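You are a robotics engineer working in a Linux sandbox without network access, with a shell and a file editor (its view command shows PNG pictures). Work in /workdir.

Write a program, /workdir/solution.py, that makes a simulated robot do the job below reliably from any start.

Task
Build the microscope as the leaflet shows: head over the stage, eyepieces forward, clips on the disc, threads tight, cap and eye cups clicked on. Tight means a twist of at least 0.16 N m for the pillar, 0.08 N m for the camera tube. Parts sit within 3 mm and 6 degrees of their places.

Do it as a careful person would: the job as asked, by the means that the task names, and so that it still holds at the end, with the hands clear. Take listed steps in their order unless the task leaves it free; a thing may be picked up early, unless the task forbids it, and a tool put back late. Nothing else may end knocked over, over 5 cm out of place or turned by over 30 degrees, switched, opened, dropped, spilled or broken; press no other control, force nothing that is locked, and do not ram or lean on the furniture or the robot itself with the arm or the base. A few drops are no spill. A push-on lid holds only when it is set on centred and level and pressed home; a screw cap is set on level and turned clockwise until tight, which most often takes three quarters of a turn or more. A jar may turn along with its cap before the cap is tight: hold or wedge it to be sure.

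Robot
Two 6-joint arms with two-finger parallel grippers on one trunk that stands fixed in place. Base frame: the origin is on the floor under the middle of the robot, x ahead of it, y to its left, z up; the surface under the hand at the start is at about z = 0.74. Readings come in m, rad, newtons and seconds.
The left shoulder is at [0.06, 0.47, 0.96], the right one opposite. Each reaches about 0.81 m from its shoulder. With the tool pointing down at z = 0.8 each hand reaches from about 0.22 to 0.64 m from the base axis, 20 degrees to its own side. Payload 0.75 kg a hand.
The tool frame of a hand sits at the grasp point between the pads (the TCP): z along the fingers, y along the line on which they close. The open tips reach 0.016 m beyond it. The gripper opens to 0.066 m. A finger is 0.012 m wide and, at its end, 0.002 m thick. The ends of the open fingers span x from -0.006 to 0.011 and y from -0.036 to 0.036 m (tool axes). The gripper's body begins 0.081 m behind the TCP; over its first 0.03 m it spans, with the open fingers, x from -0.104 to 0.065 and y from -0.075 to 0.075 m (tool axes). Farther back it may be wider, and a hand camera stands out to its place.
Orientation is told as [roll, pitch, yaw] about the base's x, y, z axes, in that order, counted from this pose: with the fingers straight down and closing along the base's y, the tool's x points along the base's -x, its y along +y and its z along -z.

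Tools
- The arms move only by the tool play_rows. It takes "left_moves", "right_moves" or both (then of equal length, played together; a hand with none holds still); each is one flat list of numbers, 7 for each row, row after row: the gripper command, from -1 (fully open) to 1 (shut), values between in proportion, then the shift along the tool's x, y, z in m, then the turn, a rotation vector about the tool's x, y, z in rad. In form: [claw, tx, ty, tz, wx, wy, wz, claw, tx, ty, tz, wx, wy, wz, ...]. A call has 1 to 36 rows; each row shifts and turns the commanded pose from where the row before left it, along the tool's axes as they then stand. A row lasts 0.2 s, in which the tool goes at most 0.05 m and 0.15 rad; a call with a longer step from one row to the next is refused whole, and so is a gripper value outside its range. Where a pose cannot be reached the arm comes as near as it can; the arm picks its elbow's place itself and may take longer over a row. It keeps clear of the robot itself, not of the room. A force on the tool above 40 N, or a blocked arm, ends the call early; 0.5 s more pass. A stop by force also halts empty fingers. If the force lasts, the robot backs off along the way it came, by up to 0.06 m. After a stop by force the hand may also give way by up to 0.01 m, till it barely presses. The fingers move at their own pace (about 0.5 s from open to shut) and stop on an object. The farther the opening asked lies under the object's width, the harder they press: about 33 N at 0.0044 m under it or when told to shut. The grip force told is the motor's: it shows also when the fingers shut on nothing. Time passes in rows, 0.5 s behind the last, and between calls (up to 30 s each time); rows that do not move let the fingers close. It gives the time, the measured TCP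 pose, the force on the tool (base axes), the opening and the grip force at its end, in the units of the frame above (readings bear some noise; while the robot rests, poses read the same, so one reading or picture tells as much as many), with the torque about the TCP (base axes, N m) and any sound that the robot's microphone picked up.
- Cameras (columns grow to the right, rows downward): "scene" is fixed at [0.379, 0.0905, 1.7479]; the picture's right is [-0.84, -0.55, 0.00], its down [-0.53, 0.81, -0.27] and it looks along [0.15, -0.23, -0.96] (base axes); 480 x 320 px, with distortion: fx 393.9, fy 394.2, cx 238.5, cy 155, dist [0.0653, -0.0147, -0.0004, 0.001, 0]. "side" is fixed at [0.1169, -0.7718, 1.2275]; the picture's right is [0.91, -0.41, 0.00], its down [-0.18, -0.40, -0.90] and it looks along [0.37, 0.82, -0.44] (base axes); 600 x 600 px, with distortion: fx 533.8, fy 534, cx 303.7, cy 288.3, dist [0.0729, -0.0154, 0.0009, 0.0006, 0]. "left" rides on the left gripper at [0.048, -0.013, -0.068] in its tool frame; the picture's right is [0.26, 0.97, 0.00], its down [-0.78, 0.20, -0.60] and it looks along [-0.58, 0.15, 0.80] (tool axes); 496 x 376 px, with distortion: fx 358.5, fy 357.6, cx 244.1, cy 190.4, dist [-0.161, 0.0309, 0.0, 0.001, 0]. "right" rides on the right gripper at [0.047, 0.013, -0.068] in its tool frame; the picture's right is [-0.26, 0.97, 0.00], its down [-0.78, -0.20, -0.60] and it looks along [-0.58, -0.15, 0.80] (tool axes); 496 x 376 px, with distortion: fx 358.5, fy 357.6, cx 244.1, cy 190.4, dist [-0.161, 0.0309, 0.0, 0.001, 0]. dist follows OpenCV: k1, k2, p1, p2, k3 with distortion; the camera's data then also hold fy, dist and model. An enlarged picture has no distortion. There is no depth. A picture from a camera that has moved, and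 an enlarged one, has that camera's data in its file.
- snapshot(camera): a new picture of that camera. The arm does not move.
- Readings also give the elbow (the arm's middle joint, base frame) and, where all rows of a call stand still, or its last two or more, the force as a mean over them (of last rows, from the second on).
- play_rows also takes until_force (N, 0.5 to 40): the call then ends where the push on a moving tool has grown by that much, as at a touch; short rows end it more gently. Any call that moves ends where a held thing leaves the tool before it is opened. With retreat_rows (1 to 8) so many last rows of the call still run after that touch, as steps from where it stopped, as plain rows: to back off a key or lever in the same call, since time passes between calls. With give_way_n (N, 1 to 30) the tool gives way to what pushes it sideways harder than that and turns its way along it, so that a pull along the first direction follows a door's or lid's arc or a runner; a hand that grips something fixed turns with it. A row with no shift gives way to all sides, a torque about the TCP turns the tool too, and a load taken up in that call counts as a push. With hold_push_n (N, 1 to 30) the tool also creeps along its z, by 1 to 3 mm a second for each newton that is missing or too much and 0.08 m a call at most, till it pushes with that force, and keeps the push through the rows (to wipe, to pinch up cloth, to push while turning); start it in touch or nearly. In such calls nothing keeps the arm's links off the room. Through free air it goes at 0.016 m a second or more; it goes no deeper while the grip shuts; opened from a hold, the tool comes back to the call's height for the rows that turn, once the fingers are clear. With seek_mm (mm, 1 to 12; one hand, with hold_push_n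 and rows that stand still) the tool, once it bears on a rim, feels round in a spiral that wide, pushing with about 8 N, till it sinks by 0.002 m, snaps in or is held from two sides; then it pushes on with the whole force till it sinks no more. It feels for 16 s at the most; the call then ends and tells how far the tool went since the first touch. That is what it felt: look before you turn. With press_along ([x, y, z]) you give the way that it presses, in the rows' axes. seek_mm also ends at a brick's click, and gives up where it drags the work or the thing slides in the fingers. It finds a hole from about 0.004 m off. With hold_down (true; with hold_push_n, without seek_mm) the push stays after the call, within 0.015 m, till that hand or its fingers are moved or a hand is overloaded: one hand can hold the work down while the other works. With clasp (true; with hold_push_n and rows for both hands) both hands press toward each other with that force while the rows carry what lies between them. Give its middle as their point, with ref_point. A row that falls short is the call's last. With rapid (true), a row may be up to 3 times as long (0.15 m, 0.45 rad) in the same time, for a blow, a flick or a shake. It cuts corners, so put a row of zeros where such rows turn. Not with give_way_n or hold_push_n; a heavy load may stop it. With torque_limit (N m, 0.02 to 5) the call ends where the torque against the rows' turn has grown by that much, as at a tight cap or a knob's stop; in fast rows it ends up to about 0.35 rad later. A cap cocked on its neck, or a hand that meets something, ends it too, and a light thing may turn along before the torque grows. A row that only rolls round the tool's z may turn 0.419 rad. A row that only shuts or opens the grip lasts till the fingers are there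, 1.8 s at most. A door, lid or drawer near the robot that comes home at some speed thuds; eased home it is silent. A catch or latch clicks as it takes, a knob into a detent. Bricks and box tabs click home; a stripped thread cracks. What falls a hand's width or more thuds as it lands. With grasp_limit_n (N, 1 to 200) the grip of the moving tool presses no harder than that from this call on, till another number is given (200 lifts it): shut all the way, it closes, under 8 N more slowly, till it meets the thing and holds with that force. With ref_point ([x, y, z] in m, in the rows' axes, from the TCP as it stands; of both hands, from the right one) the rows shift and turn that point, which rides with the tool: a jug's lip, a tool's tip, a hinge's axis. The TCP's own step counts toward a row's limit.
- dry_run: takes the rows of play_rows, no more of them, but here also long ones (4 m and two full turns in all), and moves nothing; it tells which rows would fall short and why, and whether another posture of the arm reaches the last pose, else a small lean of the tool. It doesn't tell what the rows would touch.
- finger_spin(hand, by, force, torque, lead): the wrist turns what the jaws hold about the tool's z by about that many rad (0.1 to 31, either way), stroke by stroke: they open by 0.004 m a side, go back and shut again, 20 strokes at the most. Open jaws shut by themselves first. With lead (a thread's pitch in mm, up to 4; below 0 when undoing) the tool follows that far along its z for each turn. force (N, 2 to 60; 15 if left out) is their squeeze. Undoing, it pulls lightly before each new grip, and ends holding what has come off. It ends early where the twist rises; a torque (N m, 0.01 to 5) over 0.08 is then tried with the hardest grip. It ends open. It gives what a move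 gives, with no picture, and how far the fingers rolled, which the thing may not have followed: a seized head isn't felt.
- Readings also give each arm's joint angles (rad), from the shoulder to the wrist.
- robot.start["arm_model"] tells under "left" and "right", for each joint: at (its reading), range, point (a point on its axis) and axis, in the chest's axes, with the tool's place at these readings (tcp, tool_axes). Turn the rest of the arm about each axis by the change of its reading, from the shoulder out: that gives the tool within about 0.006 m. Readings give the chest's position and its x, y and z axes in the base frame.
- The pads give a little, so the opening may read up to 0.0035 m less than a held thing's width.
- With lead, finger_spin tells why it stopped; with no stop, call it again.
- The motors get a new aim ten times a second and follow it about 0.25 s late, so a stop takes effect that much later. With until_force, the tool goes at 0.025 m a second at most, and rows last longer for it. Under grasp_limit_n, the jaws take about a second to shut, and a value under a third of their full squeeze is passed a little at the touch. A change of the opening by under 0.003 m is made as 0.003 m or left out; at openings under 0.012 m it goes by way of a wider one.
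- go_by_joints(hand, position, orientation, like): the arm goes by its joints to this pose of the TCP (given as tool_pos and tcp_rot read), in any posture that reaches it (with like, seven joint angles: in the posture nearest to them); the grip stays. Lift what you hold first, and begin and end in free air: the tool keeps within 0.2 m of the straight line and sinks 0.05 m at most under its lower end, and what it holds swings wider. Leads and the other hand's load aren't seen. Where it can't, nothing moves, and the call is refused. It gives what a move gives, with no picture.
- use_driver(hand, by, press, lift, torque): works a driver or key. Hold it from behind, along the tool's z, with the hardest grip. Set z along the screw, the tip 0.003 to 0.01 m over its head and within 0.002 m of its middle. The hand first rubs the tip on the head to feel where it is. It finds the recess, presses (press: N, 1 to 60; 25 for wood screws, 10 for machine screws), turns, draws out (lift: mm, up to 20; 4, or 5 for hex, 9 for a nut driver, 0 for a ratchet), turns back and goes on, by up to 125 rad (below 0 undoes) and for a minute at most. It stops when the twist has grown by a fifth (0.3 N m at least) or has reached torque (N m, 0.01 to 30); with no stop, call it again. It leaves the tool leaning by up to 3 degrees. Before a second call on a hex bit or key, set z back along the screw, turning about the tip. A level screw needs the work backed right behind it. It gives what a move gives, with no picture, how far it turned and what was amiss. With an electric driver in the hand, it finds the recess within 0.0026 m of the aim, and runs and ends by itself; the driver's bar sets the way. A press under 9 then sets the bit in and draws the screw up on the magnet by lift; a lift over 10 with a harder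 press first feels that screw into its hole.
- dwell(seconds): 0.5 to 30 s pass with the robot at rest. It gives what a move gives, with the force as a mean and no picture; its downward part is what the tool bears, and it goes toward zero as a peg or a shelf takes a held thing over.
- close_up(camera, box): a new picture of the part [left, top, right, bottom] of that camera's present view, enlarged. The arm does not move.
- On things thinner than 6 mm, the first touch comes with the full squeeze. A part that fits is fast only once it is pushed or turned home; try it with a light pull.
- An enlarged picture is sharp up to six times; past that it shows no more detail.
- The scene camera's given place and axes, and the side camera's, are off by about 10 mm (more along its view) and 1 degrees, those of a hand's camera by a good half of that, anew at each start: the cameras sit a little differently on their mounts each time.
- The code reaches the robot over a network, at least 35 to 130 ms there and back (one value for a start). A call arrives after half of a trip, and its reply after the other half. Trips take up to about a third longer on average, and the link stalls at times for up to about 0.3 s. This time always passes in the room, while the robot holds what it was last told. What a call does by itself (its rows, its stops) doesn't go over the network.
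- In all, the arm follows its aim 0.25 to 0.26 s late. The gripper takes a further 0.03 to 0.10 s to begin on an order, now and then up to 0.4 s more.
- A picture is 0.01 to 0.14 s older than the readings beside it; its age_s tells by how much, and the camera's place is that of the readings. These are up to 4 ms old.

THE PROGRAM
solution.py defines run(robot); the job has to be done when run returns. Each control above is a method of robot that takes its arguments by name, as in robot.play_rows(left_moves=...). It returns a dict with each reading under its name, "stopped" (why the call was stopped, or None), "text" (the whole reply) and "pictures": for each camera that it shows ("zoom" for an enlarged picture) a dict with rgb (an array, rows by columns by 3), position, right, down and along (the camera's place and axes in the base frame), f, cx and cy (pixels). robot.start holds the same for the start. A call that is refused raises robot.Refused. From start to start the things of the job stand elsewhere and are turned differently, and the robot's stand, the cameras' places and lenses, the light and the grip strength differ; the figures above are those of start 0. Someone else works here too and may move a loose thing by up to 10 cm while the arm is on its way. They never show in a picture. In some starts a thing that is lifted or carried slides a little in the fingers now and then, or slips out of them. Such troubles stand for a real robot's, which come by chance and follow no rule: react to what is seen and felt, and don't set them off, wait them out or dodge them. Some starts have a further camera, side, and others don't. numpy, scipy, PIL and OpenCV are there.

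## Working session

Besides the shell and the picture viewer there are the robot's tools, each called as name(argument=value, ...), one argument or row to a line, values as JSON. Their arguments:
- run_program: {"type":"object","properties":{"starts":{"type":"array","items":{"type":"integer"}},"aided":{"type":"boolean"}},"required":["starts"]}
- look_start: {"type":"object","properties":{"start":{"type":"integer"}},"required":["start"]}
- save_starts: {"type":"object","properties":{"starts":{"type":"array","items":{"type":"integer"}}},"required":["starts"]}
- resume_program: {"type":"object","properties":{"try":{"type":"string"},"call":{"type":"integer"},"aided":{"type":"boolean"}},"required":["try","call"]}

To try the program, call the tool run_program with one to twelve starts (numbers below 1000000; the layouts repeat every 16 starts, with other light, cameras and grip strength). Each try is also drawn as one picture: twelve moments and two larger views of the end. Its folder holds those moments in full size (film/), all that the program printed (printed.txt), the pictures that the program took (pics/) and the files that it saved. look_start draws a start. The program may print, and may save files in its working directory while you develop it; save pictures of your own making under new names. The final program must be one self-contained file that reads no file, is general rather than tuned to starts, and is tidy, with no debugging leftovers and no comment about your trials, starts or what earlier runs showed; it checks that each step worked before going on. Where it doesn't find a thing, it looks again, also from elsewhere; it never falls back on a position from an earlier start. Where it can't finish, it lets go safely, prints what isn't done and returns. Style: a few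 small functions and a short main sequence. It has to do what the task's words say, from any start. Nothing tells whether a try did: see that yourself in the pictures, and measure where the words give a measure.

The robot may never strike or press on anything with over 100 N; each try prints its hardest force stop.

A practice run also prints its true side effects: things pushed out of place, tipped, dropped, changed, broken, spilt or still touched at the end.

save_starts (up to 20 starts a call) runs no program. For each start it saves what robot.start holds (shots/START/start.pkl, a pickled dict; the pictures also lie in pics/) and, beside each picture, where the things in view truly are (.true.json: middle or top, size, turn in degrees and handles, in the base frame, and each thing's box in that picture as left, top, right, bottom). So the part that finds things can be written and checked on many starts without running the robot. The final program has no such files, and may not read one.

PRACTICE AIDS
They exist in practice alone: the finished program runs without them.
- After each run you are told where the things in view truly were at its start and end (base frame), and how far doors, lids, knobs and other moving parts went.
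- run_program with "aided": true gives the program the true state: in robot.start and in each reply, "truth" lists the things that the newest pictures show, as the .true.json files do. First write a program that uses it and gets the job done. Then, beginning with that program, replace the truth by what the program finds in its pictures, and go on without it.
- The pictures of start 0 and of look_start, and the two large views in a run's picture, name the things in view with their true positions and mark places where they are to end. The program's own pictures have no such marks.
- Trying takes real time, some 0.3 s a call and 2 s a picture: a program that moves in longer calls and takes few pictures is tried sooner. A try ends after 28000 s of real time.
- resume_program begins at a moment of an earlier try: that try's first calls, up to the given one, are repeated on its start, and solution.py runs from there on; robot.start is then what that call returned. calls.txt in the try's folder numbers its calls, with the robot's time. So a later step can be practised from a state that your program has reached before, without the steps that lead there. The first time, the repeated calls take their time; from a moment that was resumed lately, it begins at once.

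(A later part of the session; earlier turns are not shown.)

```bash
cd /workdir; cat src/e_room.py src/f_calib.py
```

```text
# ---------------------------------------------------------------- things, free space and ways through it

TABLE = 0.74


class Thing:
    """A part or holder and its pose; it rides on the thing that it has been fitted to."""

    def __init__(self, kind, T):
        self.kind, self.T, self.mesh, self.parent = kind, T, SHAPES[kind], None
        self.riders = []

    def move_to(self, T):
        for rider in self.riders:
            rider.move_to(T @ inv(self.T) @ rider.T)
        self.T = T

    def join(self, parent):
        self.parent = parent
        parent.riders.append(self)


def solid_points(spacing, *sections):
    """Points on a solid that is given by sections (x0, x1, y0, y1, z at x0, z at x1)."""
    return Mesh(loft([[(x1, y0, z1), (x1, y1, z1), (x0, y1, z0), (x0, y0, z0)] for x0, x1, y0, y1, z0, z1 in sections], BLACK)).cloud(spacing)


FINGER = np.r_[solid_points(0.005, (-23, 15, 5, 23, -34, -34), (-5, 5, 0, 2, 16, 16)),
               solid_points(0.012, (-30, 23, 6, 28, -78, -78), (-30, 23, 6, 28, -52, -52), (-23, 15, 5, 23, -34, -34))]
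PALM = np.r_[solid_points(0.014, (-36, 29, -75, 75, -118, -118), (-30, 23, -75, 75, -78, -78)),
             solid_points(0.012, (38, 61, -24, 24, -90, -80), (38, 52, -24, 24, -76, -66)),
             solid_points(0.014, (-115, -76, -26, 26, -129, -145), (-101, -40, -26, 26, -94, -118))]


def hand_points(arm, q, gap):
    """Points on the hand and forearm, each with a radius; the fingertips come first."""
    T, (_, _, at_joint) = arm.pose(q), forward(arm.shoulder, q + arm.errors[:6])
    finger = FINGER[np.argsort(-FINGER[:, 2])] + [0, gap / 2, 0]
    near = put(np.r_[np.stack([finger, finger * [1, -1, 1]], 1).reshape(-1, 3), PALM], T)
    links = np.r_[np.linspace(put(-0.125 * UP, T), at_joint[4], 4), np.linspace(at_joint[4], at_joint[2], 9)]
    return np.r_[near, links], np.repeat([0, 0.01, 0.045], [2 * len(FINGER), len(PALM), len(links)])


TIPS = 2 * int((FINGER[:, 2] > -0.004).sum())


class Room:
    """The things on the table and the two arms."""

    def __init__(self, robot):
        self.robot, self.things = robot, []
        self.arms = [Arm(robot, name) for name in ("right", "left")]

    def all(self, kind):
        return [thing for thing in self.things if thing.kind == kind]

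    def one(self, kind):
        return self.all(kind)[0]

    def other(self, arm):
        return self.arms[arm is self.arms[0]]

    def space(self, points, radii, things, spared=()):
        """The least distance of these balls from the furniture and the things; fingertips may come near the spared ones."""
        x, y, z = points.T
        furniture = np.minimum.reduce([z - TABLE + 0.006 * (np.arange(len(z)) < TIPS) * bool(spared),
                                       np.maximum(x - 0.19, z - 0.84),
                                       np.maximum((0.765 - x) * 0.88 + (z - TABLE) * 0.47, z - 1.03),
                                       np.maximum.reduce([0.18 - y, 0.42 - x, z - TABLE - 0.025])])
        least = min(0.06, (furniture - radii).min())
        for thing in things:
            first, room_for = (TIPS, np.maximum(radii[TIPS:] - 0.007, 0)) if thing in spared else (0, radii)
            local, tree = put(points[first:], inv(thing.T)), thing.mesh.tree
            near = np.linalg.norm(np.maximum(0, np.maximum(tree.mins - local, local - tree.maxes)), axis=1) - room_for < least
            if near.any():
                least = min(least, (tree.query(local[near])[0] - room_for[near]).min())
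        return least

    def clearance(self, arm, q, gap=None, skip=(), spared=(), load=None):
        """The free space round the arm at these joint readings, and round the load (points in the tool frame)."""
        points, radii = hand_points(arm, q, arm.gap if gap is None else gap)
        if load is not None:
            points, radii = np.r_[points, put(load, arm.pose(q))], np.r_[radii, np.zeros(len(load))]
        least = self.space(points, radii, [t for t in self.things if t not in skip and t is not arm.held], spared)
        other = self.other(arm)
        if np.linalg.norm(other.reading[:3, 3] - points[0]) < 0.5:
            theirs, their_radii = hand_points(other, other.q, other.gap)
            distance, k = cKDTree(theirs).query(points)
            least = min(least, (distance - radii - their_radii[k]).min() - 0.01)
        return least

    def travel(self, arm, goal, margin=0.03):
        """Takes the arm and its load to these joint readings, over whatever stands between."""
        load = None if arm.held is None else put(arm.held.mesh.coarse, arm.hold)
        free = lambda q: self.clearance(arm, q, load=load)
        start, ends = arm.q, (free(arm.q), free(goal))

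        def clear(stops):
            path = np.concatenate([np.linspace(a, b, 2 + int(abs(b - a).max() / 0.05))[1:] for a, b in zip([start] + stops, stops)])
            tips = np.array([arm.pose(q)[:3, 3] for q in [start, *path]])
            run = np.cumsum(np.linalg.norm(np.diff(tips, axis=0), axis=1))
            needed = np.minimum(margin, np.minimum(ends[0] + 0.2 * run, ends[1] + 0.2 * (run[-1] - run)) - 0.002)
            return all(free(q) >= need for q, need in zip(path, needed))

        def raised(q, lift, fold):
            return np.clip(q + [0, -lift - fold, 1.6 * fold, 0, -0.6 * fold * np.cos(q[3]), 0], LOW + 0.2 * np.eye(6)[4], HIGH)

        routes = [[goal]] + [[raised(start, lift, a), raised(goal, lift, b), goal] for lift in (0.08, 0.16, 0.26, 0.4, 0.6)
                             for a, b in ((0, 0), (0.2, 0), (0, 0.2), (0.3, 0.3))]
        for stops in routes:
            if clear(stops):
                return arm.sweep(*stops)
        raise Trouble(f"no free way for the {arm.name} arm")

    def home(self, arm):
        side = np.sign(arm.shoulder[1])
        return inverse(arm.shoulder, tool([0.24, 0.7 * side, 1.06], 0.8 * side, 0.1))

    def park(self, arm):
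        if abs(arm.q - self.home(arm)).max() > 0.1:
            self.travel(arm, self.home(arm))

    def scene(self, view, arm=None, but=None):
        """Everything that may hide something else from this camera, in its frame."""
        world = inv(view.T)
        meshes = [(t.mesh, world @ t.T) for t in self.things if t is not but and (arm is None or t is not arm.held)]
        if arm is not None:
            meshes.append((fingers(arm.gap), inv(arm.mount)))
            if arm.held not in (None, but):
                meshes.append((arm.held.mesh, inv(arm.mount) @ arm.hold))
        return meshes


def strain(q):
    """How awkward a posture is: nearly stretched, with the wrist nearly straight or wound up."""
    if q is None or q[2] < 0.36 or q[4] < 0.24:
        return np.inf
    return (0.6 / q[2]) ** 2 + (0.3 / q[4]) ** 2 + 0.1 * q[3] ** 2 + 0.04 * q[5] ** 2


# ---------------------------------------------------------------- calibration of an arm on the microscope's base

ERROR_SPREAD = np.r_[[0.05] * 6, 0.003, 0.003, 0.008, [0.02] * 3, [0.005] * 3, [0.015] * 3]
FINGERTIPS = (0.0039, 0.0, -0.0015)
BASE_MARKS = np.array([(x, y, 0.02) for x in (-0.1, 0, 0.1) for y in (-0.07, 0.07)])


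def viewpoints(room, arm, count):
    """Postures, as unlike as can be, from which the hand's camera sees the base."""
    base, rng, found = room.one("base"), np.random.default_rng(0), []
    outward = np.arctan2(*(base.T[:3, 3] - arm.shoulder)[1::-1])
    for _ in range(2000):
        camera = tool(put(0.02 * UP, base.T), outward + rng.uniform(-1.2, 1.2), rng.uniform(0.3, 1.05), rng.uniform(-1.3, 1.3) + np.pi / 2)
        q = arm.joints(camera @ frame(-rng.uniform(0.2, 0.34) * UP) @ inv(arm.mount))
        if strain(q) < 2.5 and room.clearance(arm, q) > 0.055:
            found.append(q)
        if len(found) == 120:
            break
    chosen = [min(found, key=strain)]
    while len(chosen) < count:
        chosen.append(max(found, key=lambda q: min(np.linalg.norm((q - c) * [2, 2, 1.5, 1, 1, 0.7]) for c in chosen)))
    order = chosen[:1]
    while len(order) < count:
        order.append(min((q for q in chosen if not any(q is o for o in order)), key=lambda q: abs(q - order[-1]).sum()))
    return order


def solve_errors(arm, base, sightings):
    """Fits the arm's errors to the base's poses as its camera saw them; gives each sighting's misfit in pixels."""
    def misfits(errors):
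        pairs = [(put(BASE_MARKS, inv(arm.pose(q, errors) @ arm.mount) @ base.T), put(BASE_MARKS, T)) for q, T in sightings]
        return np.array([310 * (a[:, :2] / a[:, 2:] - b[:, :2] / b[:, 2:]).ravel() for a, b in pairs])

    def residuals(x):
        errors = x * ERROR_SPREAD
        return np.r_[np.arcsinh(misfits(errors) / 1.5).ravel() * 1.5, x]

    arm.errors = least_squares(residuals, arm.errors / ERROR_SPREAD + 1e-3, max_nfev=25).x * ERROR_SPREAD
    return np.sqrt((misfits(arm.errors) ** 2).mean(1))


def find_fingers(arm, views):
    """The camera's pose on the tool, from the fingers' outline: they alone stay dark in every picture."""
    view = copy.copy(views[0])
    view.__dict__.pop("slopes", None)
    view.image = np.sort([v.image for v in views], axis=0)[-2]
    mesh, usual, tries = fingers(arm.gap), inv(moved(np.eye(4), arm.errors[12:]) @ arm.mount) @ frame(FINGERTIPS), []
    for depth in (-0.003, 0, 0.003):
        start = shifted(usual, depth * UP)
        start = shifted(start, put(0.01 * UP, slide(view, mesh, start, 20)[0]) - put(0.01 * UP, start))
        tries.append(fit(view, mesh, start, usual, [0.002] * 3 + [0.005] * 3, reaches=(8, 8, 6, 6, 4, 4, 3, 3, 2, 2)))
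    T, quality = max(tries, key=lambda found: found[1])
    if quality < 0.5:
        raise Trouble(f"the {arm.name} fingers were not recognised")
    return inv(T)


def calibrate(room, arm):
    """Finds the errors of the arm's readings and the true place of its camera."""
    base, views, sightings = room.one("base"), [], []
    for q in viewpoints(room, arm, 9):
        room.travel(arm, q, 0.05)
        view = arm.look()
        views.append(view)
        others = room.scene(view, arm, base)
        T = slide(view, base.mesh, inv(view.T) @ base.T, 70 if len(sightings) < 4 else 30, others)[0]
        for _ in range(2):
            others = [(m, T @ inv(base.T) @ view.T @ U) for m, U in room.scene(view, None, base)] + others[-1:]
            T, quality = fit(view, base.mesh, T, T, [0.02] * 3 + [0.1] * 3, others, (10, 8, 6, 5, 4, 3, 2, 2, 1.5, 1.5))
        if quality > 0.4:
            sightings.append((arm.q, T))
            misfit = solve_errors(arm, base, sightings)
    if len(sightings) < 6 or np.sort(misfit)[5] > 2:
        raise Trouble(f"the {arm.name} camera did not recognise the base")
    mount = find_fingers(arm, views)
    arm.errors[12:] = twist(np.eye(4), moved(np.eye(4), arm.errors[12:]) @ arm.mount @ inv(mount))
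    arm.mount = mount
```

```bash
cd /workdir; cat src/h_handle.py
```

```text
# ---------------------------------------------------------------- picking up and setting down

STANDING = [0.02, 0.02, 0.0015, 0.004, 0.004, 0.2]
ANY_WAY = np.radians(np.arange(0, 360, 15))


class Grip:
    """How a part is taken: the point between the pads, the width there, the squeeze and the ways the hand may head."""

    def __init__(self, point, width, force, headings=None, tilts=range(0, 70, 10)):
        self.point, self.width, self.force = np.array(point) / 1000, width / 1000, force
        self.headings, self.tilts = headings, np.radians(tilts)
        self.opening = min(OPEN, self.width + 0.018)

    def poses(self):
        """Tool poses in the part's frame, each with a cost for the hand's tilt and for its camera's slant."""
        for heading in [0] if self.headings is None else self.headings:
            for tilt in self.tilts:
                for roll, slant in ((0, tilt + 0.63), (np.pi, abs(tilt - 0.63)))[:1 + (tilt > 0)]:
                    yield 0.5 * (1 - np.cos(tilt)) + (slant / 1.2) ** 4, tool(self.point, heading, tilt, roll) @ frame(-0.012 * UP)


class Way:
    """A hand and its grasp (the tool's pose in the part's frame)."""

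    def __init__(self, arm, cost, grasp):
        self.arm, self.cost, self.grasp = arm, cost, grasp


GRIPS = {
    "disc": Grip((0, 0, 8.5), 56, 15),
    "clip": Grip((0, 0, 17), 13, 30, ANY_WAY),
    "pillar": Grip((0, 0, 120), 22, 35, tilts=range(40, 95, 10)),
    "collar": Grip((0, 0, 8), 38, 15, tilts=range(30, 70, 10)),
    "arm": Grip((-1, 0, 42), 40, 40, [0], range(20, 70, 5)),
    "cap": Grip((0, 0, 8), 26, 25),
    "head": Grip((18, 0, 80), 57.2, 40, [0], range(0, 40, 5)),
    "tube": Grip((0, 0, 32), 30, 20),
    "camera": Grip((0, 0, 36), 40, 25),
    "eyepiece": Grip((0, 0, 28), 30, 25),
    "cup": Grip((0, 0, 13), 36, 8),
}


def spins(T, free):
    return [T @ yawed((0, 0, 0), a) for a in ANY_WAY] if free else [T]


class Station:
    """A place where a part is taken or left: its possible poses, how high it rises above them, and a pose it swings on to."""

    def __init__(self, room, thing, poses, rise, spared, taking=False, swing=None):
        self.room, self.thing, self.poses, self.rise, self.spared = room, thing, poses, rise, spared
        self.taking, self.swing = taking, swing
        self.known = {}

    def rate(self, way):
        """The cost of the easiest pose for this hand and grasp, and that pose."""
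        if way not in self.known:
            arm, grip, ranked, best = way.arm, GRIPS[self.thing.kind], [], (np.inf, None)
            for T in self.poses:
                postures = [arm.joints(T @ way.grasp)]
                if strain(postures[0]) < 8:
                    near = [shifted(T, self.rise * T[:3, 2]) @ way.grasp] + [T @ way.grasp @ frame(-back * UP) for back in (0.02, 0.04, 0.06)]
                    if self.swing is not None:
                        near += [moved(T, twist(np.eye(4), inv(T) @ self.swing) * share) @ way.grasp for share in (0.33, 0.67, 1)]
                    postures += [arm.joints(U, postures[0]) for U in near]
                    if max(map(strain, postures)) < 8 and max(abs(q - postures[0]).max() for q in postures) < 1.2:
                        ranked.append((max(map(strain, postures)), T, postures))
            gap, skip = (grip.opening, []) if self.taking else (grip.width + 0.008, [self.thing])
            for cost, T, postures in sorted(ranked, key=lambda option: option[0]):
                if cost < best[0]:
                    space = min(self.room.clearance(arm, q, gap, skip, self.spared) for q in postures)
                    if space > 0.003 and cost + 0.006 / space < best[0]:
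                        best = cost + 0.006 / space, T
            self.known[way] = best
        return self.known[way]


def source(room, thing):
    holders = [thing] + [t for t in room.things if t.kind in ("rest", "cradle", "foot")]
    return Station(room, thing, spins(thing.T, GRIPS[thing.kind].headings is None), 0.03, holders, True)


def best_way(ways, start, end, bound=12):
    """The cheapest way from one station to another, with its cost."""
    best = bound, None
    for way in ways:
        if way.cost < best[0] and way.cost + end.rate(way)[0] < best[0]:
            best = min(best, (way.cost + end.rate(way)[0] + 0.4 * start.rate(way)[0], way), key=lambda option: option[0])
    return best


def spots(room, thing):
    """Free places on the table for a part."""
    rng, others = np.random.default_rng(len(room.things)), [t for t in room.things if t is not thing]
    heading = turn_of(room.one("base").T[:3, :3])[2]
    for _ in range(1500):
        T = yawed((rng.uniform(0.26, 0.68), rng.uniform(-0.26, 0.14), TABLE), heading + rng.uniform(-1.3, 1.3))
        points = put(thing.mesh.coarse, T)
        if points[:, 1].min() > -0.28 and room.space(points + 0.02 * UP, np.zeros(len(points)), []) > 0.015 \
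                and min(t.mesh.tree.query(put(points, inv(t.T)), distance_upper_bound=0.02)[0].min() for t in others) > 0.02:
            yield T


def plan(room, thing, goal):
    """The way to take a part and the station to bring it to: the goal, or a spot where it can be taken anew."""
    ways = sorted((Way(arm, cost, grasp) for arm in room.arms for cost, grasp in GRIPS[thing.kind].poses()), key=lambda way: way.cost)
    start = source(room, thing)
    cost, way = best_way(ways, start, goal)
    best = cost, way, goal
    if cost > 4.5:
        first, last = (sorted(ways, key=lambda way: way.cost + station.rate(way)[0])[:12] for station in (start, goal))
        for T in itertools.islice(spots(room, thing), 60):
            stand_in = Thing(thing.kind, T)
            onward = best_way(last, source(room, stand_in), goal, best[0] - 1.5)
            if onward[1] is not None:
                spot = Station(room, thing, spins(T, GRIPS[thing.kind].headings is None), 0.03, [thing])
                cost, way = best_way(first, start, spot, 8)
                if way is not None and max(onward[0], cost - 1.5) + 1.5 < best[0]:
                    best = max(onward[0], cost - 1.5) + 1.5, way, spot
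    if best[1] is None:
        raise Trouble(f"no hand can bring the {thing.kind} to its place")
    thing.T = start.rate(best[1])[1]
    return best[1:]


def locate(room, arm, thing, view, spread=STANDING, span=25):
    """Corrects a thing's pose from a picture; gives the share of its outline that was found."""
    others, prior = room.scene(view, arm, thing), inv(view.T) @ thing.T
    start = slide(view, thing.mesh, prior, span, others)[0] if span else prior
    if span:
        middle, up = put(thing.mesh.middle, start), prior[:3, 2]
        start = shifted(prior, middle * (put(thing.mesh.middle, prior) @ up) / (middle @ up) - put(thing.mesh.middle, prior)) if abs(middle @ up) > 0.3 * np.linalg.norm(middle) else start
    T, quality = fit(view, thing.mesh, start, prior, spread, others, (8, 6, 4, 3, 2, 2, 1.5, 1.5) if span else (4, 3, 2, 2, 1.5, 1.5))
    if quality > 0.3:
        thing.move_to(view.T @ T)
    return quality


def check_hold(room, arm, view, spread):
    """Corrects the held part's pose in the hand from a picture, also where it has slid between the pads."""
    mesh, camera, reaches = arm.held.mesh, inv(arm.mount), (12, 10, 8, 6, 4, 3, 2, 2, 1.5, 1.5)
    others, prior = [(fingers(arm.gap), camera)], camera @ arm.hold
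    T, quality = fit(view, mesh, prior, prior, spread, others, reaches)
    if quality < 0.8:
        loose = [0.004] * 3 + [0.06, 0.06, 5 * spread[5]]
        starts = [camera @ frame(0.008 * UP, rot([0, a, 0])) @ frame(-0.008 * UP) @ arm.hold for a in (0, -0.09, 0.09)]
        starts += [slide(view, mesh, start, 30, others)[0] for start in starts]
        slid = max((fit(view, mesh, start, prior, loose, others, reaches[2:]) for start in starts), key=lambda found: found[1])
        if slid[1] > quality + 0.1:
            T, quality = slid
    if quality > 0.3:
        arm.hold = arm.mount @ T
    return quality


def pick(room, arm, thing, grasp):
    grip, hold = GRIPS[thing.kind], inv(grasp)
    spread = STANDING[:5] + [1e-4 if grip.headings is None else 0.2]
    back = lambda distance: thing.T @ grasp @ frame(-distance * UP)
    arm.open()
    room.travel(arm, arm.joints(back(0.06)))
    if locate(room, arm, thing, arm.look(), spread) < 0.3:
        raise Trouble(f"the {thing.kind} is not where it was")
    ahead = back(0)[:3, 2]
    arm.run_up(back(0), ahead, 0.028, min(0.2, 12 * (grip.opening - grip.width)))
    locate(room, arm, thing, arm.look(), [0.002, 0.002, 0.001, 0.004, 0.004, spread[5] / 5], 0)
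    arm.open(grip.opening)
    if arm.feed(back(0), pace=0.002) @ ahead > 0.003:
        raise Trouble(f"the fingers did not get round the {thing.kind}")
    before = arm.pose()
    arm.shut(grip.force)
    arm.held, arm.hold = thing, inv(before) @ thing.T
    arm.hold[1, 3] += -put(grip.point, arm.hold)[1]
    arm.line(shifted(arm.pose(), 0.03 * UP), pace=0.005)
    check_hold(room, arm, arm.look(), [0.002] * 3 + [0.02, 0.02, spread[5] / 4])


def best_sight(room, arm, pose, target, mouth):
    """A posture near the tool pose from which the hand's load leaves most of the target's mouth in sight."""
    view, found = copy.copy(arm.last_view), []
    load = None if arm.held is None else put(arm.held.mesh.coarse, arm.hold)
    for step in itertools.product((0, -0.04, 0.04), (0, -0.045, 0.045), (-0.02, -0.05)):
        q = arm.joints(shifted(pose @ frame(step), max(0, 0.005 - (pose[:3, :3] @ step)[2]) * UP))
        if strain(q) < 4 and room.clearance(arm, q, load=load) > 0.008:
            view.T = arm.pose(q) @ arm.mount
            seen = put(outline(view, target.mesh, inv(view.T) @ target.T, room.scene(view, arm, target), 2000)[0], target.T)
            found.append((np.exp(-np.linalg.norm(seen - mouth, axis=1) / 0.04).sum() * (1 - 4 * np.linalg.norm(step)), q))
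    if not found:
        raise Trouble(f"the {target.kind} cannot be looked at")
    return max(found, key=lambda sight: sight[0])[1]


def offer(room, arm, target, seat, depth, spread):
    """Brings the held part in line with its seat (a pose on the target) and down to the mouth, which lies depth above it."""
    hold_spread = [0.001] * 3 + [0.01, 0.01, 1e-4 if GRIPS[arm.held.kind].headings is None else 0.02]
    goal = lambda rise: target.T @ seat @ frame(rise * UP) @ inv(arm.hold)
    room.travel(arm, best_sight(room, arm, goal(depth + 0.012), target, put(depth * UP, target.T @ seat)), 0.02)
    view = arm.look()
    check_hold(room, arm, view, hold_spread)
    if locate(room, arm, target, view, spread, 15) < 0.3:
        raise Trouble(f"the {target.kind} is not where it was")
    axis = (target.T @ seat)[:3, 2]
    room.travel(arm, arm.joints(goal(depth + 0.028)) if arm.joints(goal(depth + 0.028)) is not None else arm.joints(goal(depth + 0.015)), 0.01)
    for _ in range(3):
        arm.run_up(goal(depth + 0.0015), -axis, 0.015)
        arm.feed(goal(depth + 0.0015), arm.hold[:3, 3], 0.008)
        view = arm.look()
        check_hold(room, arm, view, hold_spread)
        locate(room, arm, target, view, np.minimum(spread, [0.001] * 3 + [0.003] * 2 + [0.005]), 0)
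        miss = arm.feed(goal(depth + 0.0015), arm.hold[:3, 3])
        if np.linalg.norm(np.cross(miss, axis)) < 0.0008:
            break
    return goal(0), axis


def release(room, arm, rise=0.05):
    thing = arm.held
    thing.move_to(arm.pose() @ arm.hold)
    arm.open(min(OPEN, arm.gap + 0.016))
    arm.held = None
    pose = arm.pose()
    arm.line(pose @ frame(-rise * UP), pace=0.008)
```

```bash
cd /workdir; cat dev/hook.py dev/util.py dev/m6.py dev/m4.py dev/mk.sh dev/lib.py dev/tr.py dev/cover.py
```

```text
# ---- dev hooks
import re,pickle,time,base64,zlib
np.set_printoptions(precision=2,suppress=True,linewidth=200)
NAME={'microscope base':'base','stage disc':'disc','stage clip':'clip','stop collar':'collar','focus arm':'arm','microscope head':'head','eyepiece':'eyepiece','microscope camera':'camera','pillar':'pillar','pillar cap':'cap','eye cup':'cup','camera tube':'tube','eyepiece rest':'rest'}
def true_pose(t):
    k=NAME[t['name']]; yaw=np.radians(t['yaw']+(0 if k=='clip' else 90)); R=rot([0,0,yaw])
    off={'clip':-0.0155,'arm':0.056,'head':0.0114}.get(k,0)
    p=np.array(t['centre'])+R@[off,0,0]; p[2]=t['foot_top_z'][0]
    return k,frame(p,R)
def true_things(truth):
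    B=[true_pose(t) for t in truth if t['name'] in NAME]
    for k,T in list(B):
        if k in('camera','pillar'): U=T.copy(); U[2,3]=0.74; B.append(({'camera':'cradle','pillar':'foot'}[k],U))
    return [Thing(k,T) for k,T in B]
class DEV: calls=0; n=0; fits=[]; log=None; clock=0; truth=None
def log(*a):
    if DEV.log is None: DEV.log=open('log.txt','w')
    print('[%d %.0fs]'%(DEV.calls,DEV.clock),*a,file=DEV.log,flush=True)
def mm(d): return np.round(np.array(d)*1000,1)
def tw(d): return np.round(np.array(d)*[1e3,1e3,1e3,57.3,57.3,57.3],1)
class Spy:
    Refused=None
    def __init__(s,r): s.r=r; s.start=r.start; s.Refused=r.Refused
    def __getattr__(s,k):
        f=getattr(s.r,k)
        def g(**kw):
            r=f(**kw); DEV.calls+=1; DEV.clock=r.get('clock',DEV.clock)
            if r.get('truth'): DEV.truth=r['truth']
            if r['stopped']: log('STOPPED',k,r['stopped'])
            for l in r['text'].split('\n'):
                if not re.match(r'(clock|(left|right)_[a-z_ ]+|chest [a-z]+):|.*joints allow|stops so far|stopped in',l) and k in('play_rows','dwell','finger_spin'): log('TEXT',l[:200])
            return r
        return g
def draw(view,scene,others=(),k=1,gam=0.6):
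    im=cv2.resize((255*(view.rgb[:,:,::-1]/255.)**gam).astype(np.uint8),None,fx=k,fy=k,interpolation=cv2.INTER_CUBIC)
    for i,(m,T) in enumerate(scene):
        P=outline(view,m,T,[*scene,*others],500)[0]
        for u,v in (view.pixels(put(P,T))+0.5)*k-0.5:
            u,v=int(round(u)),int(round(v)); im[v:v+k,u:u+k]=[(0,0,255),(0,255,0),(255,0,255),(255,255,0)][i%4]
    return im
def kind_of(m): return next((k for k,v in SHAPES.items() if v is m),'fingers')
_fit=fit
def fit(view,mesh,T,prior,spread,others=(),reaches=(8,6,4,3,2,2,1.5,1.5)):
    U,q=_fit(view,mesh,T,prior,spread,others,reaches)
    if not hasattr(view,'id') or view.owner!=id(view): view.id=DEV.n; DEV.n+=1; view.owner=id(view); view.fits={}; view.call=DEV.calls; DEV.fits.append(view)
    k=kind_of(mesh); view.fits[k]=(mesh,U,q,others,prior,spread)
    return U,q
def dump():
    out=[]
    for v in DEV.fits:
        im=draw(v,[f[:2] for f in v.fits.values()],list(v.fits.values())[0][3])
        cv2.putText(im,'%d c%d '%(v.id,v.call)+' '.join('%s %.2f'%(k,f[2]) for k,f in v.fits.items()),(3,12),0,0.45,(0,255,255),1)
        cv2.imwrite('v%03d.jpg'%v.id,im,[1,92])
        out.append(dict(id=v.id,call=v.call,rgb=cv2.imencode('.png',v.rgb)[1],T=v.T,f=v.f,c=v.centre,fits={k:(f[1],f[2],[(kind_of(m),T,m.v if kind_of(m)=='fingers' else None) for m,T in f[3]],f[4],f[5]) for k,f in v.fits.items()}))
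    pickle.dump(out,open('views.pkl','wb'))
def checkpoint(room,name):
    idx=lambda t:None if t is None else room.things.index(t)
    st=dict(calls=DEV.calls,things=[(t.kind,t.T,idx(t.parent),{k:v for k,v in t.__dict__.items() if k not in('kind','T','mesh','parent','riders')}) for t in room.things],
        arms=[({k:v for k,v in a.__dict__.items() if k not in('robot','held','reply','last_view')},idx(a.held)) for a in room.arms])
    pickle.dump(st,open('cp_%s.pkl'%name,'wb')); log('CHECKPOINT',name,'call',DEV.calls)
def restore(robot,blob):
    st=pickle.loads(zlib.decompress(base64.b64decode(blob))); room=Room.__new__(Room); room.robot=robot; DEV.calls=st['calls']
    room.things=[Thing(k,T) for k,T,p,d in st['things']]
    for t,(k,T,p,d) in zip(room.things,st['things']):
        t.__dict__.update(d)
        if p is not None: t.join(room.things[p])
    room.arms=[]
    for d,h in st['arms']:
        a=Arm.__new__(Arm); a.__dict__.update(d); a.robot=robot; a.last_view=View(dict(right=[1,0,0],down=[0,1,0],along=[0,0,1],position=[0,0,0],f=310,cx=247.5,cy=187,rgb=np.zeros((375,496,3),np.uint8))); a.held=None if h is None else room.things[h]; room.arms.append(a)
    return room
def truth(room):
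    "fresh truth from the scene and side cameras"
    out={}
    for c in('scene','side'):
        if c in CAMS:
            for t in room.robot.snapshot(camera=c).get('truth',[]):
                if t['name'] in NAME: out[(NAME[t['name']],tuple(t['centre']))]=t
    return list(out.values())
CAMS=('scene','side')
def run(robot):
    robot=Spy(robot)
    try: main(robot)
    finally: dump()
_plan=plan
def way_text(way,*Ts):
    g=way.grasp; qs=[way.arm.joints(T@g) for T in Ts]
    return '%s%d%s h%d '%(way.arm.name[0].upper(),round(np.degrees(np.arccos(-g[2,2]))),'^' if g[2,0]>.01 else '',np.degrees(np.arctan2(g[1,2],g[0,2])) if g[2,2]>-.999 else 999)+' '.join(str(np.degrees(q).round().astype(int)) for q in qs)
def plan(room,thing,goal):
    t=time.process_time(); way,st=_plan(room,thing,goal)
    log('plan',thing.kind,'direct' if st is goal else 'SPOT',way_text(way,thing.T,st.rate(way)[1]),'cost %.1f cpu %.1f'%(st.rate(way)[0],time.process_time()-t))
    return way,st
_locate=locate
def locate(room,arm,thing,view,spread=STANDING,span=25):
    T=thing.T.copy(); q=_locate(room,arm,thing,view,spread,span); log(' locate',thing.kind,'v%d q%.2f'%(view.id,q),tw(twist(T,thing.T)),'at',mm(thing.T[:3,3])); return q
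_ch=check_hold
def check_hold(room,arm,view,spread):
    T=arm.pose()@arm.hold; q=_ch(room,arm,view,spread); log(' hold',arm.held.kind,'v%d q%.2f'%(view.id,q),tw(twist(T,arm.pose()@arm.hold)),'gap',mm(arm.gap)); return q
_feed=Arm.feed
def feed(s,goal,*a,**k):
    c=DEV.calls; r=_feed(s,goal,*a,**k); log(' feed',DEV.calls-c,'miss',mm(r),tw(twist(s.pose(),goal))[3:],'F',s.force); return r
Arm.feed=feed
_drive=Arm.drive
def drive(s,direction,depth,force,*a,**k):
    c=DEV.calls; T=s.pose(); h=s.sounds; r=_drive(s,direction,depth,force,*a,**k); log(' drive',DEV.calls-c,'of',mm(depth),force,'N got',mm(r),tw(twist(T,s.pose())),'F',s.force,'CLICK'*(s.sounds>h)); return r
Arm.drive=drive
def show(room,*kinds):
    for t in truth(room):
        if NAME[t['name']] in kinds:
            k,T=true_pose(t); log('  TRUE',k,mm(T[:3,3]),'yaw',(t['yaw']+90),'tilt',t['tilt'],'z',t['foot_top_z'])
def peek(room,p,tag,half=60):
    if 'side' not in CAMS: return
    s=room.side; d=np.array(p)-s['position']; z=d@s['along']; u=s['cx']+s['f']*(d@s['right'])/z; v=s['cy']+s['f']*(d@s['down'])/z
    im=room.robot.close_up(camera='side',box=[int(a) for a in(u-half,v-half,u+half,v+half)])['pictures']['zoom']['rgb']
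    cv2.imwrite('p%04d_%s.jpg'%(DEV.calls,tag),im[:,:,::-1])
def begin(robot,both=True):
    global CAMS
    if BLOB: room=restore(robot,BLOB); room.side=robot.snapshot(camera='side')['pictures']['side']; return room
    CAMS=[c for c in CAMS if c in robot.start['pictures']]
    room=Room(robot); room.side=robot.start['pictures'].get('side')
    for a in room.arms: a.jump(room.home(a))
    room.things=true_things(truth(room)); log([t.kind for t in room.things])
    for a in room.arms[::-1]:
        calibrate(room,a); log('errors',np.degrees(a.errors[:9]),mm(a.errors[9:12]),tw(a.errors[12:]))
        if a.name=='left': room.park(a)
    checkpoint(room,'cal'); return room
def M(x=0,y=0,z=0,yaw=0): return yawed(np.array([x,y,z])/1000,np.radians(yaw))
def arc(room,arm,thing,grasp,gap):
    best=run=[]; near=None
    out=np.arctan2(*(thing.T[:3,3]-arm.shoulder)[1::-1])
    for a in out+np.radians(np.arange(120,-121,-8)):
        T=yawed(thing.T[:3,3],a)@grasp; q=arm.joints(T,near)
        ok=strain(q)<3 and room.clearance(arm,q,gap,[thing])>.006
        if not ok: run=[]; near=None; continue
        if near is not None and abs(q-near).max()>.45: run=[]
        run=run+[a]; near=q
        if len(run)>len(best): best=run
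    return best

_ru=Arm.run_up
def run_up(s,goal,direction,distance,*a):
    r=_ru(s,goal,direction,distance,*a); log(' run_up off',mm(s.pose()[:3,3]-(goal[:3,3]-distance*s.course[0])),'F',s.force); return r
Arm.run_up=run_up
TRACE=[]
_play=Arm.play
def play(s,rows,**o):
    r=_play(s,rows,**o); TRACE.append((DEV.calls,DEV.clock,s.name,len(rows),inverse(s.shoulder,s.aim,s.q),s.q,s.pose(),s.force,s.torque,s.gap,s.held and s.held.kind)); return r
Arm.play=play
_dump=dump
def dump(): _dump(); pickle.dump(TRACE,open('trace.pkl','wb'))
def seek(arm,axis,force,mm_=3,rows=10):
    T=arm.pose(); o=dict(seek_mm=mm_) if mm_ else {}
    r=arm.robot.play_rows(**{arm.name+'_moves':[arm.claw,0,0,0,0,0,0]*rows},hold_push_n=force,press_along=(-axis@T[:3,:3]).tolist(),**o); arm.note(r)
    log('seek',force,mm_,tw(twist(T,arm.pose())),arm.force,arm.torque)
def to_mouth(room,thing,target,seat,depth,spread=[.003,.003,.002,.004,.004,.01],free=False):
    goal=Station(room,thing,spins(target.T@seat,GRIPS[thing.kind].headings is None),depth+.028,[target])
    if free: goal=Station(room,thing,[target.T@seat@M(yaw=a) for a in range(-48,49,8)],depth+.028,[target],swing=target.T@seat)
    way,st=plan(room,thing,goal)
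    while st is not goal:
        arm=way.arm; room.park(room.other(arm)); pick(room,arm,thing,way.grasp); T=st.rate(way)[1]; G=T@inv(arm.hold); log('lifted F',arm.force,arm.torque)
        room.travel(arm,arm.joints(shifted(G,.03*UP)),.02); check_hold(room,arm,arm.look(),[.001]*3+[.01]*3); G=T@inv(arm.hold)
        arm.run_up(G,-UP,.012); arm.feed(G,arm.hold[:3,3],.002,.002); arm.drive(-UP,.006,3); release(room,arm); show(room,thing.kind); checkpoint(room,'spot')
        way,st=plan(room,thing,goal)
    arm=way.arm; room.park(room.other(arm)); seat=inv(target.T)@st.rate(way)[1]
    pick(room,arm,thing,way.grasp)
    log('lifted F',arm.force,arm.torque,'lag',np.degrees(arm.lag).ravel())
    goal,axis=offer(room,arm,target,seat,depth,spread)
    arm.goal,arm.axis=goal,axis
    show(room,thing.kind,target.kind); checkpoint(room,'mouth_'+thing.kind)
    return arm,goal,axis
def lower(room,arm,goal,axis,force=8):
    arm.drive(-axis,(arm.pose()[:3,3]-goal[:3,3])@axis+.003,force,goal)
    log('lowered',tw(twist(goal,arm.pose())))
def finish(room,arm,target,seat):
    thing=arm.held; release(room,arm); thing.join(target)
    thing.T=target.T@seat if GRIPS[thing.kind].headings is not None else frame((target.T@seat)[:3,3],thing.T[:3,:3]); locate(room,arm,thing,arm.look(),[.003]*3+[.02,.02,.05],0); log('SEAT',tw(twist(np.eye(4),inv(target.T@seat)@thing.T)))
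    show(room,thing.kind,target.kind); peek(room,thing.T[:3,3],'end'+thing.kind,35); checkpoint(room,thing.kind)
def swing(room,arm,final):
    T=arm.pose()@arm.hold; d=twist(np.eye(4),inv(T)@final); log('swing',tw(d))
    arm.line(*[moved(T,d*k)@inv(arm.hold) for k in np.linspace(0,1,8)[1:]]); log('swung',tw(twist(arm.pose()@arm.hold,final)),arm.force,arm.torque)
    show(room,'arm','base',arm.held.kind)
def main(robot):
    room=begin(robot); o=room.one; base=o('base'); P=o('pillar'); seat=M(0,0,99,np.degrees(twist(P.T,base.T)[5]))
    arm,goal,axis=to_mouth(room,o('arm'),P,seat,.072,free=True)
    lower(room,arm,arm.goal,axis,10); show(room,'arm','base')
    swing(room,arm,P.T@seat); finish(room,arm,P,seat)
    arm,goal,axis=to_mouth(room,o('cap'),P,M(0,0,171),.007)
    lower(room,arm,goal,axis,16); show(room,'cap'); finish(room,arm,P,M(0,0,171))
    arm,goal,axis=to_mouth(room,o('head'),o('arm'),M(-100,0,-28),.046,[.003,.003,.002,.02,.02,.03],free=True)
    lower(room,arm,goal,axis,12); show(room,'head','arm'); swing(room,arm,o('arm').T@M(-100,0,-28)); finish(room,arm,o('arm'),M(-100,0,-28))
    arm,goal,axis=to_mouth(room,o('tube'),o('head'),M(15.8,0,90.5),.009,[.003,.003,.002,.02,.02,.03])
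    lower(room,arm,goal,axis,5); show(room,'tube','head','arm'); finish(room,arm,o('head'),M(15.8,0,94))
def main(robot):
    room=begin(robot); base=room.one('base'); P=room.one('pillar')
    arm,axis=bring(room,P,base,M(72,0,24),.015)
    P.T=arm.pose()@arm.hold
    for k in range(1,4):
        try: arm.line(frame(P.T[:3,3])@yawed((0,0,0),-.12*k)@frame(-P.T[:3,3])@P.T@inv(arm.hold))
        except Trouble as e: log(e); break
        log('turned',k,arm.force,arm.torque); show(room,'pillar','base')
    release(room,arm); show(room,'pillar','base'); P.join(base); P.T=base.T@M(72,0,24)
    peek(room,P.T[:3,3],'free',30)
    checkpoint(room,'onstud')
    room.park(arm); arm=room.arms[0]
    opts=[]
    for h in (.07,.15):
      for t in range(30,91,10):
        for r in (0,np.pi):
            g=tool((0,0,h),0,np.radians(t),r)@frame(-.008*UP); A=arc(room,arm,P,g,.045); opts.append((len(A),h,t,r,g,A))
    log([(o[0],o[1],o[2],round(o[3])) for o in opts])
    n,h,t,r,g,A=max([o for o in opts if o[1]==.07],key=lambda o:o[0]); log(n,h,t,r)
    at_=lambda a:yawed(P.T[:3,3],a)@g
    mid=A[len(A)//2]; arm.open(.05)
    room.travel(arm,arm.joints(at_(mid)@frame(-.05*UP)))
    locate(room,arm,base,arm.look(),span=10)
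    arm.line(at_(mid)); arm.line(*[at_(a) for a in A[:len(A)//2][::-1]],pace=.03)
    for k in range(12):
        arm.shut(40); log('shut',mm(arm.gap),arm.reply['right_gripper_force'],arm.force,arm.torque)
        ok=arm.line(*[at_(a) for a in A[1:]],pace=.03); log('stroke',k,ok,tw(twist(arm.pose(),at_(A[-1]))),arm.force,arm.torque); show(room,'pillar','base')
        arm.open(.045)
        if k%3==0: peek(room,P.T[:3,3],'s%d'%k,15)
        locate(room,arm,base,arm.look(),[.003,.003,.001,.003,.003,.05],span=0)
        arm.line(*[at_(a) for a in A[::-1][1:]],pace=.03)
    arm.line(arm.pose()@frame(-.05*UP)); checkpoint(room,'screwed')
#!/bin/bash
# mk.sh main.py [checkpoint.pkl]
cd /workdir; cat src/*.py dev/hook.py dev/util.py > solution.py
if [ -n "$2" ]; then python - "$2" >> solution.py <<'P'
import sys,base64,zlib,pickle
b=open(sys.argv[1],'rb').read(); print('BLOB=%r'%base64.b64encode(zlib.compress(b))); print('call',pickle.loads(b)['calls'],file=sys.stderr)
P
else echo 'BLOB=None' >> solution.py; fi
cat dev/$1 >> solution.py; python -m py_compile solution.py
import glob,sys
exec(''.join(open(f).read() for f in sorted(glob.glob('/workdir/src/*.py')))+open('/workdir/dev/hook.py').read())
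import pickle,sys,numpy as np
np.set_printoptions(precision=2,suppress=True,linewidth=200,floatmode='fixed',sign=' ')
T=pickle.load(open(sys.argv[1]+'/trace.pkl','rb')); a,b=int(sys.argv[2]),int(sys.argv[3])
for p,t in zip(T,T[1:]):
    if a<=t[0]<=b: print(t[0],t[3],'dcmd',np.degrees(t[4]-p[4])[:5],'dq',np.degrees(t[5]-p[5])[:5],'q-c',np.degrees(t[5]-t[4])[:5],'dp',np.round(1e3*(t[6]-p[6])[:3,3],1),t[7].round(0))
exec(open('dev/lib.py').read())
import json
class Fake:
    def __init__(s,n): s.start=pickle.load(open('shots/%d/start.pkl'%n,'rb'))
def M(x=0,y=0,z=0,yaw=0): return yawed(np.array([x,y,z])/1000,np.radians(yaw))
def setup(n):
    room=Room(Fake(n)); tr={}
    for f in glob.glob('shots/%d/pics/*.true.json'%n):
        j=json.load(open(f)); j=j if isinstance(j,list) else j.get('things',j.get('truth'))
        for t in j:
            if t['name'] in NAME: tr[(t['name'],tuple(t['centre']))]=t
    room.things=true_things(tr.values())
    for a in room.arms: a.q=room.home(a); a.reading=a.pose()
    return room
def steps(room):
    o=room.one; base=o('base'); L=[('disc',base,M(-28,0,22),.003),('clip',base,M(-28,54,23,-90),.008),('clip',base,M(-28,-54,23,90),.008),('pillar',base,M(71.8,0,27),.012),
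      ('collar','pillar',M(0,0,85),.086),('arm','pillar',M(0,0,99),.072),('cap','pillar',M(0,0,171),.007),('head','arm',M(-100,0,-28),.046),('tube','head',M(15.8,0,90.5),.009),('camera','tube',M(0,0,24),.02)]
    for s in (1,-1):
        U=ocular(s).copy(); U[:3,3]/=1000; L.append(('eyepiece','head',U@M(0,0,-19),.019))
    L+=[('cup','eyepiece',M(0,0,35),.008)]*2
    return L
if __name__=='__main__':
  for n in map(int,sys.argv[1:]):
    room=setup(n); out=[]; t0=time.time()
    for kind,target,seat,depth in steps(room):
        c=[t for t in room.all(kind) if t.parent is None]
        if not c: out.append(kind+':missing'); continue
        thing=c[0]
        if isinstance(target,str):
            target=[t for t in room.all(target) if not(kind=='cup' and t.riders)]
            if not target: continue
            target=target[0]
        goal=Station(room,thing,spins(target.T@seat,GRIPS[kind].headings is None),depth+.028,[target])
        if kind in('arm','head'): goal=Station(room,thing,[target.T@seat@M(yaw=a) for a in range(-48,49,8)],depth+.028,[target],swing=target.T@seat)
        txt=kind[:3]+':'
        try:
          for k in range(3):
            way,st=_plan(room,thing,goal); e=st.rate(way)[1]; qs=way.arm.joints(thing.T@way.grasp),way.arm.joints(e@way.grasp)
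            txt+=way_text(way).split()[0]+('f' if abs(qs[0][3])>1.8 else '')+('F' if abs(qs[1][3])>1.8 else '')
            if st is goal: txt+='(%.1f)'%st.rate(way)[0]; break
            txt+='>'; thing.T=e
        except Trouble: txt+='NONE'
        out.append(txt)
        thing.move_to(target.T@seat); thing.join(target)
    print(n,' '.join(out),'%.0fs'%(time.time()-t0),flush=True)
```

```bash
cd /workdir; python dev/tr.py runs/030_start4 296 316; tail -40 runs/030_start4/log.txt; ls runs
```

```text
296 1 dcmd [ 0.03 -0.07  0.32 -0.07 -0.23] dq [ 0.00 -0.06  0.28 -0.11 -0.32] q-c [-0.22  3.58  0.90 -0.04 -0.59] dp [ 0.20 -0.00 -0.60] [ 8.00  6.00 -2.00]
297 1 dcmd [ 0.06 -0.16  0.47 -0.10 -0.29] dq [ 0.01 -0.10  0.22 -0.02 -0.12] q-c [-0.27  3.64  0.65  0.05 -0.42] dp [-0.30 -0.20 -0.20] [ 6.00  6.00 -2.00]
298 1 dcmd [ 0.06 -0.10  0.37 -0.10 -0.24] dq [ 0.10 -0.02  0.40 -0.04 -0.23] q-c [-0.24  3.73  0.68  0.10 -0.41] dp [-1.00  0.50 -2.20] [ 6.00  8.00 -2.00]
299 1 dcmd [ 0.03 -0.14  0.43 -0.08 -0.28] dq [ 0.05 -0.18  0.48 -0.10 -0.27] q-c [-0.22  3.68  0.74  0.08 -0.40] dp [-0.70 -0.20 -0.90] [ 6.00  7.00 -2.00]
302 1 dcmd [ 0.00  0.00  0.28 -0.03 -0.68] dq [ 0.01 -0.07 -0.01 -0.08 -0.07] q-c [-0.21  3.61  0.44  0.04  0.21] dp [ 0.20  0.10  1.00] [ 5.00  4.00 -3.00]
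303 1 dcmd [ 0.00  0.19 -0.14  0.05  0.23] dq [ 0.01 -0.02  0.20 -0.08 -0.12] q-c [-0.19  3.41  0.78 -0.09 -0.14] dp [-0.20 -0.20 -0.90] [ 1.00  0.00 -6.00]
304 1 dcmd [ 0.00 -0.07  0.16 -0.03 -0.19] dq [ 0.00 -0.06 -0.04  0.01  0.09] q-c [-0.19  3.41  0.59 -0.05  0.15] dp [-0.10 -0.10  0.70] [ 1.00  1.00 -6.00]
305 1 dcmd [ 0.00  0.21 -0.08  0.05  0.19] dq [-0.00 -0.06  0.04 -0.03 -0.09] q-c [-0.20  3.14  0.71 -0.13 -0.13] dp [ 0.10 -0.00  0.60] [ 1.00  0.00 -4.00]
306 1 dcmd [ 0.00  0.25 -0.05  0.05  0.18] dq [-0.01  0.05 -0.46  0.17  0.70] q-c [-0.20  2.94  0.31 -0.00  0.40] dp [-0.60 -0.40  1.20] [ 0.00  1.00 -4.00]
307 1 dcmd [ 0.00  0.30 -0.15  0.07  0.30] dq [ 0.01 -0.06  0.31  0.07 -0.61] q-c [-0.20  2.57  0.77 -0.00 -0.52] dp [ 0.30  0.90 -0.30] [ 4.00  2.00 -3.00]
308 1 dcmd [ 0.00  0.37  0.16  0.04  0.03] dq [ 0.01 -0.01  0.05 -0.02  0.00] q-c [-0.19  2.19  0.66 -0.07 -0.54] dp [-0.20 -0.10 -0.20] [ 3.00  3.00 -3.00]
309 1 dcmd [ 0.00  0.44  0.15  0.06  0.07] dq [ 0.01  0.04  0.32 -0.14  0.07] q-c [-0.18  1.79  0.83 -0.27 -0.54] dp [-0.60 -1.00 -2.80] [ 2.00  2.00 -3.00]
310 1 dcmd [ 0.00 -0.20  0.48 -0.09 -0.58] dq [-0.01 -0.00 -0.00  0.17  0.08] q-c [-0.19  1.99  0.35 -0.00  0.12] dp [-0.40  0.10 -0.20] [ 1.00  1.00 -3.00]
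311 1 dcmd [ 0.02 -1.69 -0.38 -0.09  0.12] dq [ 0.03 -0.01  0.12 -0.14 -0.37] q-c [-0.19  3.67  0.86 -0.05 -0.36] dp [ 0.50  0.50  0.10] [ 4.00  4.00 -4.00]
314 15 dcmd [  5.70  17.09 -12.48 -19.20  11.34] dq [  5.68  14.13 -12.78 -18.66  12.32] q-c [-0.21  0.71  0.56  0.49  0.61] dp [  0.50   3.90 -71.60] [-16.00 -15.00   2.00]
[313 432s]   TRUE base [508. -52. 740.] yaw -4.0 tilt 0 z [0.74, 0.779]
[313 432s]   TRUE arm [578.9 -55.6 936. ] yaw 27.0 tilt 0 z [0.936, 0.989]
[313 432s] swing [  1.2  -0.8 -72.3  -0.3   0.  -31.1]
[314 436s] swung [ 0.4  1.  -0.6 -0.  -0.4  0.5] [-16.1 -15.2   1.9] [0.11 0.14 0.04]
[316 436s]   TRUE base [508. -52. 740.] yaw -4.0 tilt 0 z [0.74, 0.779]
[316 436s]   TRUE arm [579.8 -56.9 865. ] yaw -5.0 tilt 0 z [0.865, 0.918]
[319 439s]  locate arm v5 q0.64 [-0.7 -1.   0.5 -0.1 -0.9 -0.6] at [580.  -57.6 866.9]
[319 439s] SEAT [-0.6 -1.   0.5 -0.  -0.9 -0.6]
[321 439s]   TRUE arm [579.8 -57.9 864. ] yaw -5.0 tilt 1 z [0.864, 0.918]
[321 439s]   TRUE pillar [580. -57. 767.] yaw 63.0 tilt 0 z [0.767, 0.945]
[322 439s] CHECKPOINT arm call 322
[322 439s] plan cap direct R40^ h0 [34 63 66 20 81 33] [  44   49   51  -21   39 -152] cost 1.3 cpu 0.8
[326 450s]  locate cap v6 q0.83 [-0.9 -3.1 -0.8 -0.   0.  -0. ] at [ 358.1 -187.1  739.2]
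[327 453s]  run_up off [ 1.5 -0.5 -2.5] F [ 5.5  3.5 -2.6]
[328 453s]  locate cap v7 q0.84 [ 0.1  0.5  0.2 -0.   0.  -0. ] at [ 358.2 -186.6  739.4]
[337 460s]  feed 8 miss [-0.2  0.3 -0.3] [0.4 0.4 0.4] F [ 3.7  3.7 -2.8]
[340 465s]  hold cap v8 q0.83 [ 1.2 -0.1  0.  -0.3  0.1  0. ] gap 24.8
[340 465s] lifted F [ 4.3  2.8 -1.9] [ 0.03 -0.09  0.  ] lag [-0.06 -0.07  0.06  0.   -0.17  0.   -0.02  0.2   0.55  0.   -0.18  0.  ]
[343 476s]  hold cap v9 q0.83 [-0. -0.  0.  0.  0.  0.] gap 24.8
[343 476s]  locate pillar v9 q0.82 [-0.7 -0.6  0.1  0.  -0.   0. ] at [580.  -57.1 767.5]
[345 480s]  run_up off [ 1.6 -1.2 -1. ] F [5.3 6.3 0.2]
[348 482s]  feed 3 miss [-2.6  0.1 -7. ] [-0.   0.1  0.3] F [5.1 5.1 0.1]
[349 482s]  hold cap v10 q0.89 [-0.  -0.  -0.  -0.   0.1  0. ] gap 24.8
[349 482s]  locate pillar v10 q0.41 [-0.  -0.2 -0.   0.  -0.   0. ] at [580.  -57.3 767.5]
[357 488s]  feed 8 miss [ 0.3 -0.2 -0.5] [-0.1  0.2  0.6] F [4.6 5.9 0.5]
[359 488s]   TRUE pillar [580. -57. 767.] yaw 63.0 tilt 0 z [0.767, 0.945]
[359 488s]   TRUE cap [580. -56. 946.] yaw 221.0 tilt 0 z [0.946, 0.963]
[359 488s]   TRUE cap [579. -56. 946.] yaw 221.0 tilt 0 z [0.946, 0.963]
[359 488s] CHECKPOINT mouth_cap call 359
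[369 496s] TEXT heard: snap
[370 497s]  drive 11 of 11.9 16 N got 8.9 [ 1.  -0.2 -8.8 -0.2 -0.3 -0.4] F [-7.6 -6.9  4.2] CLICK
[370 497s] lowered [ 0.6  0.1  0.1 -0.1 -0.5 -0.9]
[372 497s]   TRUE cap [580. -57. 938.] yaw 220.0 tilt 1 z [0.938, 0.955]
[375 501s]  locate cap v11 q0.92 [-0.   0.4  0.2  0.1  0.1  0. ] at [580.  -57.  938.6]
[375 501s] SEAT [-0.1  0.4  0.2 -0.1 -0.4 29.1]
[377 501s]   TRUE pillar [580. -57. 767.] yaw 63.0 tilt 0 z [0.767, 0.945]
[377 501s]   TRUE cap [580. -57. 938.] yaw 220.0 tilt 0 z [0.938, 0.954]
[378 501s] CHECKPOINT cap call 378
[378 501s] plan head SPOT L20^ h0 [-41  60  50  16  55 133] [-74  58  54  23  68  84] cost 0.8 cpu 2.2
[384 528s]  locate head v12 q0.05 [0. 0. 0. 0. 0. 0.] at [536.  111.3 740. ]
002_start4
003_start4
004_start20
005_start4
006_start13
006_start4
007_start10
007_start13
007_start4
008_start3
009_start4
010_start4
011_start4
012_start4
013_start4
014_start4
015_start4
016_start4
017_start4
018_start4
019_start4
020_start4
021_start4
022_start12
023_start4
024_start4
025_start4
026_start4
027_start4
028_start4
029_start4
030_start4
```

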